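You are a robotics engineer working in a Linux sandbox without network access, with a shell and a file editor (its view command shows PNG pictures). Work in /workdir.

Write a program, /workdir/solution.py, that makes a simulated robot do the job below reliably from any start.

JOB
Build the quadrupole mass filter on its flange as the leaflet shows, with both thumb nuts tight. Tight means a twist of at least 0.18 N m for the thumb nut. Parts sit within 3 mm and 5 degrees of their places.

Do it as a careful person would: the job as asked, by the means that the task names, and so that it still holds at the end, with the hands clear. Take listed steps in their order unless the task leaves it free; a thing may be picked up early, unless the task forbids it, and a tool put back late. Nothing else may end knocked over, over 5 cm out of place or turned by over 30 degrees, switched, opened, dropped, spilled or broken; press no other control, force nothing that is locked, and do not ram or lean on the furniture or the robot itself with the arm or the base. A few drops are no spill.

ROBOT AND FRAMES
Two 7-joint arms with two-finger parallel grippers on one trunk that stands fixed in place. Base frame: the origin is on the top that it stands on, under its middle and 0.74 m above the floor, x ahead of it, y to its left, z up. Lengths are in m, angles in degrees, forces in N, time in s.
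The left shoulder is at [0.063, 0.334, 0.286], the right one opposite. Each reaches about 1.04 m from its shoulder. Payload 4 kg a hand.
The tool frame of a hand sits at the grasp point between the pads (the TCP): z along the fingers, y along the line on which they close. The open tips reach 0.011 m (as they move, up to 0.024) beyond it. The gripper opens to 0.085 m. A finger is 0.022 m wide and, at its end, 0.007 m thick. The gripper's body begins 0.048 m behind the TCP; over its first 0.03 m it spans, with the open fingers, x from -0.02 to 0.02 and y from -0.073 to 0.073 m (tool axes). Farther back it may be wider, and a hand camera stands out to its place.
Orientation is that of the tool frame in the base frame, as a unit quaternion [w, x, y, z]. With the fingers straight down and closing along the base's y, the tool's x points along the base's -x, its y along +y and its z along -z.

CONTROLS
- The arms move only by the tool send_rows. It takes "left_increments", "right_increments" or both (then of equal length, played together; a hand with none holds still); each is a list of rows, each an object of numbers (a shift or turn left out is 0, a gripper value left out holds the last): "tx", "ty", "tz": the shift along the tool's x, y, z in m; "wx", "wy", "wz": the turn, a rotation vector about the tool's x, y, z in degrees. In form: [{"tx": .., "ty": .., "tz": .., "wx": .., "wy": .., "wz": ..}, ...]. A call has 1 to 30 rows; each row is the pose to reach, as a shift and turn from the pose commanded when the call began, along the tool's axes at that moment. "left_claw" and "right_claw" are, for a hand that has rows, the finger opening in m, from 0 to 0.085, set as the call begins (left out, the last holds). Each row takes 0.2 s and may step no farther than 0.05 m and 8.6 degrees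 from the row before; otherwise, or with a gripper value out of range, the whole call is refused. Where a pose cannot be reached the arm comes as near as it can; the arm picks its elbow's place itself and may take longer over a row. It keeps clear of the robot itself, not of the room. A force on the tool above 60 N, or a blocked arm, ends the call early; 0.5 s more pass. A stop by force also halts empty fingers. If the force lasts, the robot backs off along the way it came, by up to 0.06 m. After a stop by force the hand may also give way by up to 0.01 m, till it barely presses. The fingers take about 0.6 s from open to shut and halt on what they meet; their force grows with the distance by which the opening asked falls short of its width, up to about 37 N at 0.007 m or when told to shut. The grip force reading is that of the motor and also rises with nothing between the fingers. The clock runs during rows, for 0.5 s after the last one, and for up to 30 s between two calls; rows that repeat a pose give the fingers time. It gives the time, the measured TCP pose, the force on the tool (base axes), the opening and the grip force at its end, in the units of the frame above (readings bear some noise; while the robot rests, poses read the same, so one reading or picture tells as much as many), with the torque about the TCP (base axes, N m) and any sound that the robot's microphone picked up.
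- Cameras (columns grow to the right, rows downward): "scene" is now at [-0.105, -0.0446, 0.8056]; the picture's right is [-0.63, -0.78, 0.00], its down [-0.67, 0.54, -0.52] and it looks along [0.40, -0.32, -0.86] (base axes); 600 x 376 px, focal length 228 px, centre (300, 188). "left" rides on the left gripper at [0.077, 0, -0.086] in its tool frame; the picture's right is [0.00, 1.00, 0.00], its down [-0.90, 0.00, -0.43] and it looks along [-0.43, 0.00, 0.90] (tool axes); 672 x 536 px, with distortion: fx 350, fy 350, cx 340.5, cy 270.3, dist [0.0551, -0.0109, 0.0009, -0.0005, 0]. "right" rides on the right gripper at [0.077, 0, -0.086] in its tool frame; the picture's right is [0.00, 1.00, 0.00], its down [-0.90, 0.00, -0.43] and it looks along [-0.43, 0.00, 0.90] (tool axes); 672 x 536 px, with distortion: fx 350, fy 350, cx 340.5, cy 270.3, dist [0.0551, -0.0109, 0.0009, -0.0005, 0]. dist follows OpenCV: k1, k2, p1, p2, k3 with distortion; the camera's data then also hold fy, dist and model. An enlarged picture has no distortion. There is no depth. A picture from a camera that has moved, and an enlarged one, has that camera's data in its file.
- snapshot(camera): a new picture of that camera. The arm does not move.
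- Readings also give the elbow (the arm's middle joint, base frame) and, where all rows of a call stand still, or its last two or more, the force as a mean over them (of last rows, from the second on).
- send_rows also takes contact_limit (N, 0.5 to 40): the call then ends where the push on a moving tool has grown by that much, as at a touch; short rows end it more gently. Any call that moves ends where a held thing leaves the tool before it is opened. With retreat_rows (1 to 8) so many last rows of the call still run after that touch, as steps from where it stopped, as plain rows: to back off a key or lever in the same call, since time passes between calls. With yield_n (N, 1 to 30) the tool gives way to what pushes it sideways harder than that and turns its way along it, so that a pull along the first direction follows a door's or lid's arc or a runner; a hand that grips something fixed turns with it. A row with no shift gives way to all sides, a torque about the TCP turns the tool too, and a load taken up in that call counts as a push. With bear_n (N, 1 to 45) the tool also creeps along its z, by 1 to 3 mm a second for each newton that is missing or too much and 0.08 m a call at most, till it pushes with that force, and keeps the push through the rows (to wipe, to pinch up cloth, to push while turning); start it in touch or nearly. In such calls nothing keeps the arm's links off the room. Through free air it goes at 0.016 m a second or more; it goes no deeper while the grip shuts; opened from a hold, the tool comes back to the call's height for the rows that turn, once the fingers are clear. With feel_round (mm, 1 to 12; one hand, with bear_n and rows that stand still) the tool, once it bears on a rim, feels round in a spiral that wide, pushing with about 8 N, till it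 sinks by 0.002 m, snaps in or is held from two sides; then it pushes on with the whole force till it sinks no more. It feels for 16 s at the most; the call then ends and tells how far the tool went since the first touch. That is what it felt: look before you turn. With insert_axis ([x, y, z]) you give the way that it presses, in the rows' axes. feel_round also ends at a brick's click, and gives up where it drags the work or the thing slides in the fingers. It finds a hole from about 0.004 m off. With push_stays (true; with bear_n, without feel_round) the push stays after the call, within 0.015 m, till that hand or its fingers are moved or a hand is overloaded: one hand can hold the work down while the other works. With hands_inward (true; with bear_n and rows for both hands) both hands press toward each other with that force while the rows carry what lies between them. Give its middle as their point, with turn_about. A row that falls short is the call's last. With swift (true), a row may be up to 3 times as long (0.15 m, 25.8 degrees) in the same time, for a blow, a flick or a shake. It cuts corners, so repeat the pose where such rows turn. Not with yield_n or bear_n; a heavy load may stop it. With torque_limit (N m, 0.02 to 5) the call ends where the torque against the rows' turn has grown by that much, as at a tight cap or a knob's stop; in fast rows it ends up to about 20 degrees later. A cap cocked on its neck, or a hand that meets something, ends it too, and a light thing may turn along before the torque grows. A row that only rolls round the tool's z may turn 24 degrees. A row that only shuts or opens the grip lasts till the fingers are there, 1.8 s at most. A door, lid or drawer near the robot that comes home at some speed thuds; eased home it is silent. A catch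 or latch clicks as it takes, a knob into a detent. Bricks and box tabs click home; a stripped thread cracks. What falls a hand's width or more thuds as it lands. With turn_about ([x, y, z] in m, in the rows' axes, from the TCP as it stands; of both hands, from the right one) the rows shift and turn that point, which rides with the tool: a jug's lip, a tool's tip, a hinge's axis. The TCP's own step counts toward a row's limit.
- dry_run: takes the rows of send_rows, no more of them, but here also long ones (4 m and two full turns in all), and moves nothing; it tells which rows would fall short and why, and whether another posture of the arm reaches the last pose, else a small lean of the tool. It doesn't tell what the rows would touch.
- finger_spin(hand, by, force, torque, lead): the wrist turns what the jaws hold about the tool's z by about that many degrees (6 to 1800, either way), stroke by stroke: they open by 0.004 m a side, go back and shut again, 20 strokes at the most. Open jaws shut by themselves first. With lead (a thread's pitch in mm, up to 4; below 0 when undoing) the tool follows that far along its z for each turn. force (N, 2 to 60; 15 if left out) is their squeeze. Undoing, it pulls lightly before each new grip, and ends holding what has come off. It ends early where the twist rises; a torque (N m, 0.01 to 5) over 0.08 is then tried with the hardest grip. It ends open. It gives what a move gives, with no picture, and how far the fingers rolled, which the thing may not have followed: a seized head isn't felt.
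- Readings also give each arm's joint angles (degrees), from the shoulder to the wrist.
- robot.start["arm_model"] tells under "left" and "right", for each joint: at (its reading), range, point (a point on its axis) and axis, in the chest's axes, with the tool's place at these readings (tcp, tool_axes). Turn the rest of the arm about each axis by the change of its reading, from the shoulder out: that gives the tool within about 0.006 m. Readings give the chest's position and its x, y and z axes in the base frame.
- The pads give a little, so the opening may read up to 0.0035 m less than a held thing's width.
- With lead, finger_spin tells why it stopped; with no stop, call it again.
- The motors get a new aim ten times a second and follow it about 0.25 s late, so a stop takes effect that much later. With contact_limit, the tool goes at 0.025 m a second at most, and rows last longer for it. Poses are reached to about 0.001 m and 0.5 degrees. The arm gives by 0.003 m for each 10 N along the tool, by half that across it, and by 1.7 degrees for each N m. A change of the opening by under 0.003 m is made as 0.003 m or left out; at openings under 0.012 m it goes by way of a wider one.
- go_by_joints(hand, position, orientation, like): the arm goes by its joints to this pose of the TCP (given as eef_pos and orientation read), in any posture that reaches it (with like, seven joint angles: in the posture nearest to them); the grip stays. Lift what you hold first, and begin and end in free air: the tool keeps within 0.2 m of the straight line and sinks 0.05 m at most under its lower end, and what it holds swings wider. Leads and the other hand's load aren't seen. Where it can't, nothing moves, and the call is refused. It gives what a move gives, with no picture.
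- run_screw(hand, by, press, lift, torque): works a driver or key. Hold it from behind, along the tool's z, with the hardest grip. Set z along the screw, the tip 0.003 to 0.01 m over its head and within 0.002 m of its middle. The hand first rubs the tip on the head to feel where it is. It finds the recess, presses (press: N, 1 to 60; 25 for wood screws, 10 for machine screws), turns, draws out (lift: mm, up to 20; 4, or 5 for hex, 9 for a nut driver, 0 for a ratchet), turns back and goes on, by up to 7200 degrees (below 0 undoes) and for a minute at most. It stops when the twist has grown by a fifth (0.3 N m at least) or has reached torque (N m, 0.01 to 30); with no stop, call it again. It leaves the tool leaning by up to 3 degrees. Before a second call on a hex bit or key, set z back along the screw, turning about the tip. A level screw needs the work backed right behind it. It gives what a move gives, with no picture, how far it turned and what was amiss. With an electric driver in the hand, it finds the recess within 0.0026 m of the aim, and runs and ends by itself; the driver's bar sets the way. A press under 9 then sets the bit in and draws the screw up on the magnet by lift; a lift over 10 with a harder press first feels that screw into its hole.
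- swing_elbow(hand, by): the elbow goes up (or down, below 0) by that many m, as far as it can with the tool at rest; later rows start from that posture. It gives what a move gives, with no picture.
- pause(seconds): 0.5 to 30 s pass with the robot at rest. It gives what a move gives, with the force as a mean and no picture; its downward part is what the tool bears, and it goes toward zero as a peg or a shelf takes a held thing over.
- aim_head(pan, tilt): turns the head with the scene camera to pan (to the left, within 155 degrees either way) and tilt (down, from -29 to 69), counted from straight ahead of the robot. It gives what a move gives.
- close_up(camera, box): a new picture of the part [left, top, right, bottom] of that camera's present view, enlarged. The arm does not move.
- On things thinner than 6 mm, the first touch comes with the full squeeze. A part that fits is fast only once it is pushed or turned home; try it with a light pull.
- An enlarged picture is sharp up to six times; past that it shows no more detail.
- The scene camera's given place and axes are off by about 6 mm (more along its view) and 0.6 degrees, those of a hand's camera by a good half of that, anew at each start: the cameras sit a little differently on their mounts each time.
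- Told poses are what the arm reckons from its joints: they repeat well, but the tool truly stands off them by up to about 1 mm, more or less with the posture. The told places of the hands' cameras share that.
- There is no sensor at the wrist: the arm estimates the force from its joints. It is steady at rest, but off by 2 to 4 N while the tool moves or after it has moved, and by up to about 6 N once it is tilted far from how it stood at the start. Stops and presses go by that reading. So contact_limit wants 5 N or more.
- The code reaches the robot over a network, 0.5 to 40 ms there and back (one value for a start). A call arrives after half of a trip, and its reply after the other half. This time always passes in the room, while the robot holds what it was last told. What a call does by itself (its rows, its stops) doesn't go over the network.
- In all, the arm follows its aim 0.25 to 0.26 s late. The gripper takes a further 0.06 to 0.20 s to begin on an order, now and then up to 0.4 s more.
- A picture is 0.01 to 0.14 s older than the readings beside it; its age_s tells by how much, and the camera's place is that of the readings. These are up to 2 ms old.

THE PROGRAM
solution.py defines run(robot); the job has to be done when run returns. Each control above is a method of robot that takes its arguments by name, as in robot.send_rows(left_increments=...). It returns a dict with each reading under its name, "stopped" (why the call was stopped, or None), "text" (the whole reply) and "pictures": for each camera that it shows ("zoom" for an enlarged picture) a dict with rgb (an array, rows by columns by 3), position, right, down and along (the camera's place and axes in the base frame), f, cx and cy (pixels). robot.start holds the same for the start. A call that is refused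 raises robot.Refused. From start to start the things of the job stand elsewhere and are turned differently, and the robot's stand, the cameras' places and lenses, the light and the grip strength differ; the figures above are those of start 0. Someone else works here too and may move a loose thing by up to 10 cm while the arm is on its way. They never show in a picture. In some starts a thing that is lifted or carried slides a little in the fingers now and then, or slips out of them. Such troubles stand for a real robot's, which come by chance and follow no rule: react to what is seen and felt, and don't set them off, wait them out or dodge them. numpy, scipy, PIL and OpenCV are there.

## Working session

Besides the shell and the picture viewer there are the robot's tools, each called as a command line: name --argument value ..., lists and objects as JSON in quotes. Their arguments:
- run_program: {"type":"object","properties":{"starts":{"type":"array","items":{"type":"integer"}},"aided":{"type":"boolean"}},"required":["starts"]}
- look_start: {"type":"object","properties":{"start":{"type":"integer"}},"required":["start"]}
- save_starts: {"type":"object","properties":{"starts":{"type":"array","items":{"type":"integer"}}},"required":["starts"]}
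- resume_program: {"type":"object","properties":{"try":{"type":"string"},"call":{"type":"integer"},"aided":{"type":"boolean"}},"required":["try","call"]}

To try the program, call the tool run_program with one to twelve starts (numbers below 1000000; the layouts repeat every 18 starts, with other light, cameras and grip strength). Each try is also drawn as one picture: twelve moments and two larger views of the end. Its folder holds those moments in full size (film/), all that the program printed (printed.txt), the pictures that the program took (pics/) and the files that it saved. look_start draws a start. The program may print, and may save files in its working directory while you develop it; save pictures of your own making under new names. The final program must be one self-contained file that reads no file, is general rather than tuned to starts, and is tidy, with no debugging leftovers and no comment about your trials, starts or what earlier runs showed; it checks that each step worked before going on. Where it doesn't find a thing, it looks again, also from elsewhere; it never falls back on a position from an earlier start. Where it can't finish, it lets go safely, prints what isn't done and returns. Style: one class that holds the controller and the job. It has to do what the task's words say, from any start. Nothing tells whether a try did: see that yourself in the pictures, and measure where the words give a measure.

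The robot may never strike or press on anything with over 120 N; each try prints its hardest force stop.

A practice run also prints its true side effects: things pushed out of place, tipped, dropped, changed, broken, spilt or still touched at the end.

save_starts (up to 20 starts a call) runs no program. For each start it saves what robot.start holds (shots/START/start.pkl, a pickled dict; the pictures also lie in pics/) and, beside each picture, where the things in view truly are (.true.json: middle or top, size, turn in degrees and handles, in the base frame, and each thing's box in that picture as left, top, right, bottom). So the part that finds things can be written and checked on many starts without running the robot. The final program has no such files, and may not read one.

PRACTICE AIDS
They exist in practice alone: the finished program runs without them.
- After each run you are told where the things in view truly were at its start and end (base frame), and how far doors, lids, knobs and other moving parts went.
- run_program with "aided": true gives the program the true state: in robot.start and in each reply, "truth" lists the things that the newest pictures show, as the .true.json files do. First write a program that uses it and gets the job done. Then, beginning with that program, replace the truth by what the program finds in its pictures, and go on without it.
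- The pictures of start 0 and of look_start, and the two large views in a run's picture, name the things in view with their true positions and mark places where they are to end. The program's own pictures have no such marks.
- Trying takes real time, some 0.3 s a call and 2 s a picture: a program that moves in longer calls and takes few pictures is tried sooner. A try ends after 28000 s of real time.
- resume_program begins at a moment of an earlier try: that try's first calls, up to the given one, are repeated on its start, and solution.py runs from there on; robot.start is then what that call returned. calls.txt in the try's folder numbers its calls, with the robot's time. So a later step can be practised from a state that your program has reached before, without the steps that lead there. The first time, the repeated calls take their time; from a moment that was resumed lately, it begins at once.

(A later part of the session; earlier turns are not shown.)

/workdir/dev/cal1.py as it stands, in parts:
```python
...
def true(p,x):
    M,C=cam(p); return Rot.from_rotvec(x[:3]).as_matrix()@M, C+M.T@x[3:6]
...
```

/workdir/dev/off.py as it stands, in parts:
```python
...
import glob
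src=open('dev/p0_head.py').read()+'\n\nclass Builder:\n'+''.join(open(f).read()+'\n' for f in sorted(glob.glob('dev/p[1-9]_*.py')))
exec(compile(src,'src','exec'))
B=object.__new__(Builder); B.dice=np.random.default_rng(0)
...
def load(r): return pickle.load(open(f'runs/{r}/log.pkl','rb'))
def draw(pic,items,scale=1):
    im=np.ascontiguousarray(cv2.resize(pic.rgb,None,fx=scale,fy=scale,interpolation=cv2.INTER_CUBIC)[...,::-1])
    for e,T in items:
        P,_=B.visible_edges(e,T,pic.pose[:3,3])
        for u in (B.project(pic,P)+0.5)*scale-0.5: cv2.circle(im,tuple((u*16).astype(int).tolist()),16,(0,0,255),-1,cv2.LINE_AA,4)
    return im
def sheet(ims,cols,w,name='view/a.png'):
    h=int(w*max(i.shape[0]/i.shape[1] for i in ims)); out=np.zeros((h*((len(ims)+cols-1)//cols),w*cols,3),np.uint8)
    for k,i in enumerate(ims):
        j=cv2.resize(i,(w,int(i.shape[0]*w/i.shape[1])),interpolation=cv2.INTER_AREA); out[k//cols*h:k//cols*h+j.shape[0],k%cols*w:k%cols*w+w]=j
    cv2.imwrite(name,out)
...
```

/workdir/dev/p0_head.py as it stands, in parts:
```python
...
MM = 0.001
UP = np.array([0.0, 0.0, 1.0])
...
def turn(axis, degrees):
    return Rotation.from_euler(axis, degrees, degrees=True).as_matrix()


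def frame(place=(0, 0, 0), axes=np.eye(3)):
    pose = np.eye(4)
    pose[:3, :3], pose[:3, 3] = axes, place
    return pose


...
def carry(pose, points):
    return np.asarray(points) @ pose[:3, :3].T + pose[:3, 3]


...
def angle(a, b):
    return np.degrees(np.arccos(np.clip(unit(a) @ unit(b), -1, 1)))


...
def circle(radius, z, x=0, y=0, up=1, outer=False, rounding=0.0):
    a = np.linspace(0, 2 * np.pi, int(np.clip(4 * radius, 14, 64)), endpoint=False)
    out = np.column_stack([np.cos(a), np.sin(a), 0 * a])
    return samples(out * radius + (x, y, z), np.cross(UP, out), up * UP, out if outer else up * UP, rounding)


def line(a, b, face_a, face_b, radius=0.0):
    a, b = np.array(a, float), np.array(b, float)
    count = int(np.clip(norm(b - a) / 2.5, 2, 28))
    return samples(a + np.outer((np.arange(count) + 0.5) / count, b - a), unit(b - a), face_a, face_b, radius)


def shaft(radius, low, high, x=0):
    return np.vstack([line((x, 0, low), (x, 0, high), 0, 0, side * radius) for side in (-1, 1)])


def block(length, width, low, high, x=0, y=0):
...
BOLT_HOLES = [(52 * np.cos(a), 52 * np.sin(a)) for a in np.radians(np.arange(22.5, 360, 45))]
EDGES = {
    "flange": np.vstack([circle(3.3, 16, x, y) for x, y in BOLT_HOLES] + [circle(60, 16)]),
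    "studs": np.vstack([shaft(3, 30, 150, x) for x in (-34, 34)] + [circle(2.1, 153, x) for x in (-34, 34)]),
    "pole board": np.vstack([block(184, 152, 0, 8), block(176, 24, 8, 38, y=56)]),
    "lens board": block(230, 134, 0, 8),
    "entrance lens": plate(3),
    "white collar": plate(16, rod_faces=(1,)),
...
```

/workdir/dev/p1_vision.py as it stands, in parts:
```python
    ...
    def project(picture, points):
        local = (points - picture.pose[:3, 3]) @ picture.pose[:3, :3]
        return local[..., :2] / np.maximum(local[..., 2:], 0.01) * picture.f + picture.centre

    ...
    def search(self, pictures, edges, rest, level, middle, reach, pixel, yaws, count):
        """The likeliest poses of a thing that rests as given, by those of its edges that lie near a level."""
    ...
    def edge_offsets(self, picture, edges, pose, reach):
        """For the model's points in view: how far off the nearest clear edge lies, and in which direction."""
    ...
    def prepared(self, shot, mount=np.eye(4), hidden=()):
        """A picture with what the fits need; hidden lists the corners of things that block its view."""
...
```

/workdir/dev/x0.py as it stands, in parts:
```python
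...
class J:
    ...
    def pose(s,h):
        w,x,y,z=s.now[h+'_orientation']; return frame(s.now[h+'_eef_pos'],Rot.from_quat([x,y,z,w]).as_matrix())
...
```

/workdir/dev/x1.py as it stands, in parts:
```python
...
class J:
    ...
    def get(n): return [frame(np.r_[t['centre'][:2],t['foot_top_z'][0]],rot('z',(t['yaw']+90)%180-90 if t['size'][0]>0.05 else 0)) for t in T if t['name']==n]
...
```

View /workdir/view/a.png

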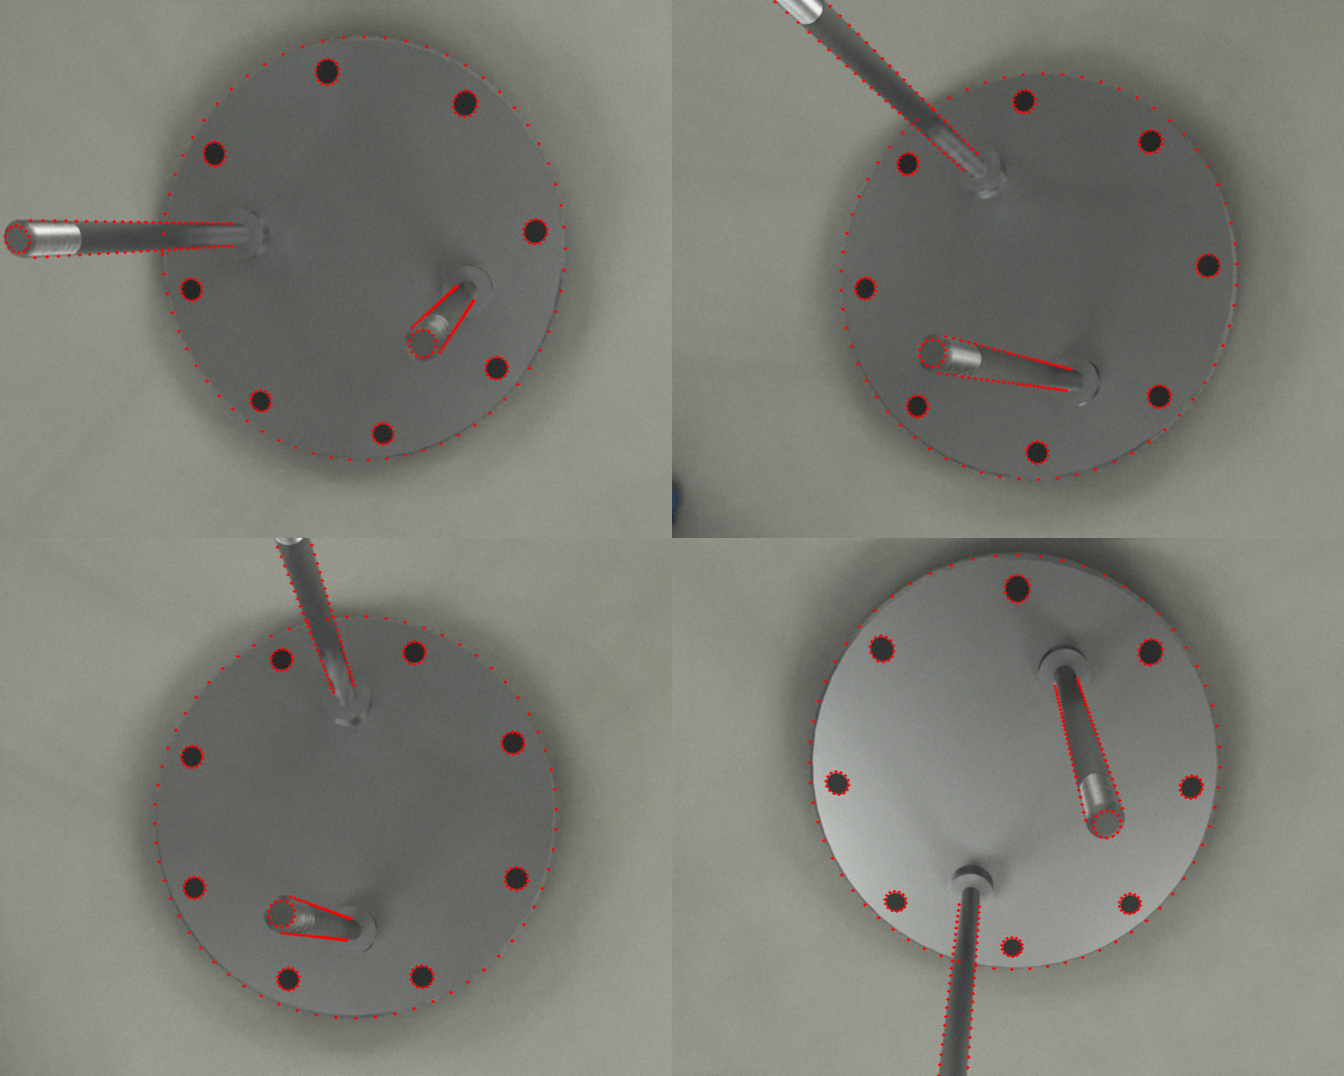

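```bash
cd /workdir; cat >> dev/off.py <<'E'
def profile(items,fn,vals,reach=0.00015):
    """support of an edge group fn(v) for each value v over (pic,pose) items"""
    out=[]
    for v in vals:
        e=fn(*v) if isinstance(v,tuple) else fn(v); sc=[]
        for pic,T in items:
            s=B.edge_offsets(pic,np.vstack([e,e]),T,reach)
            if s is not None: sc.append(np.mean(s.merit*np.exp(-.5*(s.offset/max(0.0001,.5*s.pixel))**2)))
        out.append(np.mean(sc) if sc else 0)
    return np.array(out)
def peaks(name,items,fn,*ranges,n=3):
    vals=list(product(*ranges)); sc=profile(items,fn,vals).reshape([len(r) for r in ranges])
    from scipy.ndimage import maximum_filter
    idx=np.argwhere(sc==maximum_filter(sc,3)); idx=sorted(map(tuple,idx),key=lambda i:-sc[i])[:n]
    print(name,[([round(float(r[j]),2) for r,j in zip(ranges,i)],round(float(sc[i]),2)) for i in idx])
A=np.arange
E
cat > dev/o1.py <<'E'
exec(open('/workdir/dev/off.py').read())
items=[]
D=np.vstack([circle(3.3,16,x,y) for x,y in BOLT_HOLES]+[shaft(3,30,150,x) for x in(-34,34)])
M=pickle.load(open('dev/mounts.pkl','rb'))
for s in (6,11,13,14):
    for e in load(f'018_start{s}'):
        if e[0]=='F':
            pic=B.prepared(e[3],M[s,e[1]]); f=B.fit(pic,D,frame((.48 if s in(6,11) else .38,-.19,0)),(1.5,1.5,4),(.7,.7,1.5)); items.append((pic,f.pose))
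items=items[::2]
peaks('dot',items,lambda r:np.vstack([circle(r,16,x,y) for x,y in BOLT_HOLES]),A(2.9,3.6,.05))
peaks('rim',items,lambda r,z:circle(r,z),A(58.5,60.6,.15),A(13.5,16.6,.3))
peaks('shaft',items,lambda r:np.vstack([shaft(r,30,130,x) for x in(-34,34)]),A(2.5,3.5,.05))
peaks('thread',items,lambda r:np.vstack([shaft(r,136,151,x) for x in(-34,34)]),A(2.5,3.5,.05))
peaks('tip',items,lambda r,z:np.vstack([circle(r,z,x) for x in(-34,34)]),A(1.8,3.2,.1),A(151,155,.3))
peaks('standoff',items,lambda r,z:np.vstack([circle(r,z,x) for x in(-34,34)]),A(5,8,.25),A(22,25,.5))
pb=[];lb=[]
for s,P,y,L,ly in((10,(.644,-.191),-5,(.108,-.193),-4),(14,(.644,-.185),-2,(.118,-.18),-7),(13,(.650,-.18),3,(.109,-.197),0),(17,(.637,-.2095),-9,(.11,-.19),0)):
    for e in load(f'018_start{s}'):
        if e[0]=='B': pic=B.prepared(e[3],M[s,e[1]]); f=B.fit(pic,block(184,152,0,8),frame((*P,0),turn('z',y)),(2,2,.5),(.1,.1,1)); pb.append((pic,f.pose))
        if e[0]=='LB': pic=B.prepared(e[3],M[s,e[1]]); lb.append((pic,frame((*L,0),turn('z',ly))))
peaks('rack y',pb,lambda y:line((-70,y,38),(70,y,38),UP,UP),A(36,76,.5))
peaks('rack x',pb,lambda x:np.vstack([line((s*x,46,38),(s*x,66,38),UP,UP) for s in(-1,1)]),A(70,95,.5))
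peaks('rackholes',pb,lambda r,y:np.vstack([circle(r,38,x,y) for x in(-66,-22,22,66)]),A(6,7.5,.25),A(54,58,.5),n=1)
peaks('lb x',lb,lambda x:np.vstack([line((s*x,-60,8),(s*x,60,8),UP,UP) for s in(-1,1)]),A(100,125,.5))
peaks('lb y',lb,lambda y:np.vstack([line((-100,s*y,8),(100,s*y,8),UP,UP) for s in(-1,1)]),A(60,72,.5))
peaks('rails',lb,lambda x:np.vstack([line((s*x,-15,16),(s*x,15,16),UP,UP) for s in(-1,1)]),A(25,95,.5),n=5)
sheet([draw(p,[(EDGES['pole board'],T)]) for p,T in pb[:2]]+[draw(p,[(EDGES['lens board'],T)]) for p,T in lb[::3]],2,672)
E
python3 dev/o1.py
```

```text
dot [([3.15], 0.78)]
rim [([58.95, 15.9], 0.36), ([60.0, 15.0], 0.3), ([60.6, 16.5], 0.04)]
shaft [([2.95], 0.56), ([2.5], 0.03)]
thread [([3.05], 0.46), ([2.65], 0.15), ([2.5], 0.15)]
tip [([2.0, 153.1], 0.37), ([2.9, 152.2], 0.31), ([2.5, 151.0], 0.14)]
standoff [([7.0, 24.0], 0.26), ([6.75, 22.5], 0.22), ([7.5, 22.0], 0.11)]
rack y [([44.5], 0.49), ([67.5], 0.3), ([39.0], 0.2)]
rack x [([79.5], 0.29), ([90.0], 0.19), ([73.0], 0.1)]
rackholes [([6.75, 56.0], 0.31)]
lb x [([112.5], 0.29), ([110.0], 0.15), ([113.5], 0.08)]
lb y [([70.0], 0.2), ([61.5], 0.09), ([65.0], 0.08)]
rails [([79.5], 0.33), ([40.5], 0.3), ([35.0], 0.28), ([84.5], 0.26), ([85.5], 0.24)]
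```

View /workdir/view/a.png

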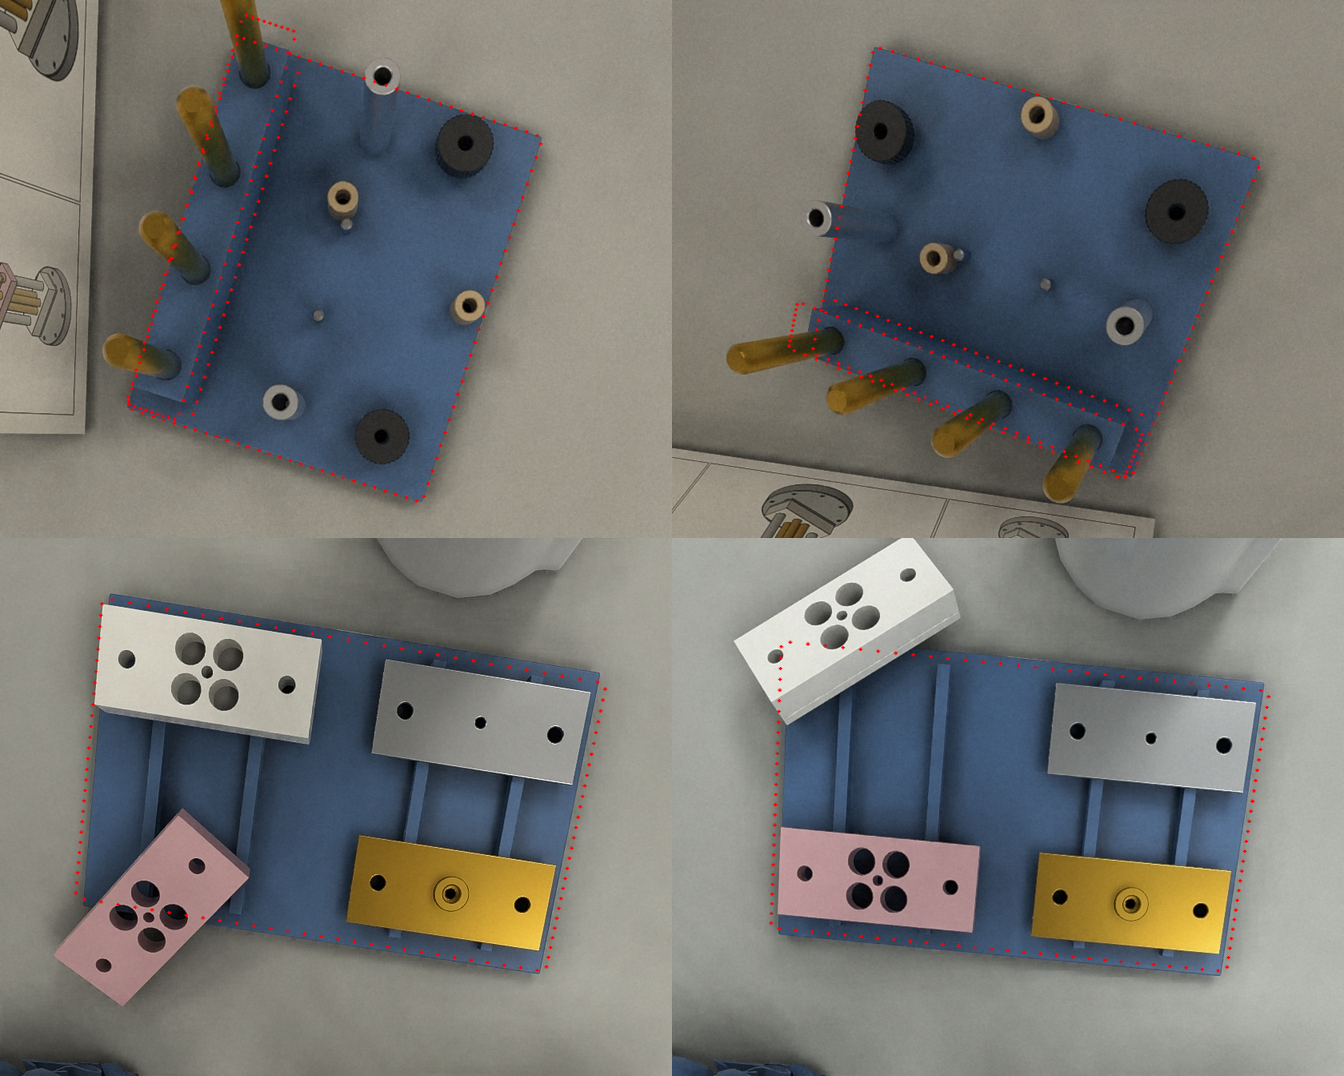

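```bash
cd /workdir; python3 - <<'E'
s=open('dev/p0_head.py').read()
a=s.index('EDGES = {'); b=s.index('    "entrance lens"')
s=s[:a]+'''EDGES = {
    "flange": np.vstack([circle(3.15, 16, x, y) for x, y in BOLT_HOLES] + [circle(59, 16)]),
    "studs": np.vstack([shaft(3, 30, 150, x) for x in (-34, 34)] + [circle(2, 153, x) for x in (-34, 34)]),
    "pole board": np.vstack([block(184, 152, 0, 8), block(160, 24, 8, 38, y=56)]),
    "lens board": np.vstack([block(224, 140, 0, 8)] + [block(6, 34, 8, 16, x) for x in (-82, -38, 38, 82)]),
'''+s[b:]
open('dev/p0_head.py','w').write(s)
E
cat >> dev/off.py <<'E'
NAME={'entrance lens':'entrance lens','white pole collar':'white collar','pink pole collar':'pink collar','exit lens':'exit lens','pole rod':'rod','long sleeve':'sleeve','short spacer':'spacer','thumb nut':'nut'}
HT={'entrance lens':3,'white collar':16,'pink collar':12,'exit lens':3,'rod':100,'sleeve':64,'spacer':15,'nut':15}
def truths(s):
    import json; d={}
    for f in glob.glob(f'shots/{s%18}/pics/*.true.json'):
        for t in json.load(open(f))['things']:
            if t['name'] in NAME: d[NAME[t['name']],tuple(t['centre'])]=t
    return d
E
cat > dev/o1.py <<'E'
exec(open('/workdir/dev/off.py').read())
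M=pickle.load(open('dev/mounts.pkl','rb'))
def colour(pic,k,T):
    h=HT[k]
    if ' ' in k: P=np.array([(x,y,h) for x in(-40,-22,22,40) for y in(-13,13)])
    else: r={'rod':3,'nut':8}.get(k,5.3); P=np.vstack([circle(r,h*f)[:,:3] for f in(1,.7)])
    at=B.project(pic,carry(T,P*MM)); c=np.median(cv2.remap(pic.rgb,at[None].astype('f4'),None,1)[0],0)+5.
    return np.array([np.log(c[0]/c[1]),np.log(c[0]/c[2]),c.max()/np.percentile(pic.rgb,70)])
S={}
for s in (6,10,11,13,14,17):
    tr=truths(s)
    for e in load(f'018_start{s}'):
        if e[0] not in('B','LB'): continue
        pic=B.prepared(e[3],M[s,e[1]]); a=pic.pose; ray=a[:3,:3]@np.r_[(np.array([336,269])-pic.centre)/pic.f,1]; mid=a[:3,3]-ray*a[2,3]/ray[2]
        for k in [k for k in HT if (' ' in k)==(e[0]=='LB')]:
            t=time.time(); plate_=' ' in k; z0=.016 if plate_ else .008
            c=B.search([pic],EDGES[k],frame((0,0,z0)),z0+HT[k]*MM,mid,.14,.0015 if plate_ else .0007,range(0,180,5) if plate_ else[0],6 if plate_ else 10)
            for rank,T in enumerate(c):
                f=B.fit(pic,EDGES[k],T,(2,2,5),(10,10,4)) if plate_ else B.fit(pic,EDGES[k],T,(1,1,2),(1,1,.1),pivot=carry(T,UP*HT[k]*MM))
                cen=carry(f.pose,UP*HT[k]*MM/2); key=min(tr,key=lambda q:norm(cen-q[1])+(q[0]!=k)*.002); d=(cen-key[1])*1e3
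                ok=norm(d)<6 and key[0]==k
                S.setdefault(k,[]).append((ok,f.support,rank,s,colour(pic,k,f.pose),d,key[0] if norm(d[:2])<8 else '-',angle(f.pose[:3,2],UP),tr[key]['tilt']))
for k,v in S.items():
    g=[x for x in v if x[0]]; b=sorted([x for x in v if not x[0]],key=lambda x:-x[1])
    print(k,len(g),'sup',np.sort([x[1] for x in g])[[0,1,2,-1]],'rank',max(x[2] for x in g),'col',np.min([x[4] for x in g],0),np.max([x[4] for x in g],0),'err',np.abs([x[5] for x in g]).max(0),'tilt',max(abs(x[7]-x[8]) for x in g).round(1))
    print('    false',[(round(float(x[1]),2),x[3],x[6][:6],x[4].round(2).tolist()) for x in b if x[6]=='-' or x[6]==k][:4])
E
time python3 dev/o1.py
```

```text
rod 40 sup [0.34 0.39 0.39 0.81] rank 9 col [0.2  1.05 0.56] [0.3  1.35 1.06] err [1.68 1.68 2.3 ] tilt 1.0
    false [(0.53, 11, '-', [0.19, 1.03, 0.72]), (0.51, 11, '-', [0.2, 1.06, 0.79]), (0.49, 11, '-', [0.24, 1.12, 0.7]), (0.47, 11, '-', [-0.28, -0.55, 0.74])]
sleeve 24 sup [0.5  0.5  0.51 0.78] rank 4 col [-0.05 -0.08  0.94] [0.04 0.09 1.1 ] err [1.87 1.89 1.18] tilt 1.5
    false [(0.68, 6, '-', [0.26, 1.09, 0.74]), (0.64, 11, '-', [0.21, 1.1, 0.8]), (0.62, 17, '-', [0.22, 1.1, 0.73]), (0.6, 6, '-', [0.27, 1.2, 0.79])]
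spacer 22 sup [0.56 0.58 0.62 0.78] rank 1 col [0.08 0.29 0.91] [0.16 0.46 1.24] err [1.27 2.08 0.41] tilt 0.2
    false [(0.68, 17, '-', [0.11, 0.33, 1.11]), (0.65, 17, '-', [0.11, 0.32, 1.09]), (0.61, 6, '-', [0.32, 1.39, 0.63]), (0.54, 6, '-', [0.28, 1.25, 0.61])]
nut 25 sup [0.4  0.6  0.61 0.78] rank 4 col [-0.06 -0.11  0.31] [0.04 0.08 0.42] err [3.83 2.08 3.7 ] tilt 0.3
    false [(0.56, 13, 'nut', [-0.02, 0.0, 0.35]), (0.44, 10, 'nut', [0.02, 0.08, 0.36]), (0.37, 14, '-', [-0.27, -0.53, 0.77]), (0.36, 11, 'nut', [-0.15, -0.21, 0.4])]
entrance lens 6 sup [0.84 0.86 0.88 0.94] rank 1 col [-0.05 -0.09  0.88] [0.02 0.06 1.03] err [0.51 0.99 1.37] tilt 2.0
    false [(0.55, 6, '-', [-0.31, -0.57, 0.78]), (0.46, 14, '-', [0.03, 0.4, 0.73]), (0.44, 6, '-', [0.26, 0.75, 1.08]), (0.43, 13, '-', [0.1, 0.46, 0.77])]
white collar 6 sup [0.91 0.93 0.93 0.98] rank 1 col [-0.04 -0.03  1.41] [0.03 0.1  1.54] err [0.83 1.15 0.64] tilt 0.8
    false [(0.46, 10, '-', [0.02, 0.08, 1.04]), (0.45, 6, '-', [0.14, 0.15, 1.14]), (0.45, 14, '-', [-0.05, 0.0, 1.25]), (0.45, 10, '-', [0.01, 0.09, 1.16])]
pink collar 6 sup [0.82 0.86 0.87 0.95] rank 1 col [0.16 0.13 1.17] [0.25 0.26 1.35] err [0.9  0.83 0.8 ] tilt 2.5
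    false [(0.47, 10, '-', [0.02, 0.08, 1.03]), (0.45, 6, '-', [0.14, 0.14, 1.14]), (0.43, 6, '-', [0.01, 0.05, 1.23]), (0.42, 10, '-', [0.02, 0.09, 1.16])]
exit lens 6 sup [0.86 0.88 0.9  0.91] rank 0 col [0.19 1.19 1.08] [0.26 1.35 1.21] err [0.74 0.76 1.31] tilt 3.0
    false [(0.39, 6, '-', [0.26, 0.76, 1.09]), (0.37, 10, '-', [-0.19, -0.42, 0.58]), (0.37, 6, '-', [-0.26, -0.46, 0.76]), (0.35, 13, '-', [-0.1, -0.21, 0.76])]
real	0m45.787s
user	0m45.809s
sys	0m0.248s
```

```bash
cd /workdir; ls; ls dev; ls runs
```

```text
dev
pics
runs
shots
solution.py
start0
view
cal1.py
dump.sh
geo1.py
he_left.npy
he_right.npy
layouts.py
lib.py
lib2.py
mont.py
mounts.pkl
o1.py
off.py
p0_head.py
p1_vision.py
rect.py
t.py
tab.py
x0.py
x1.py
002_start14
003_start0
004_start0
005_start13
006_start4
007_start4
008_start16
009_start16
010_start16
011_start16
012_start16
013_start16
014_start16
015_start16
018_start10
018_start11
018_start13
018_start14
018_start17
018_start6
```

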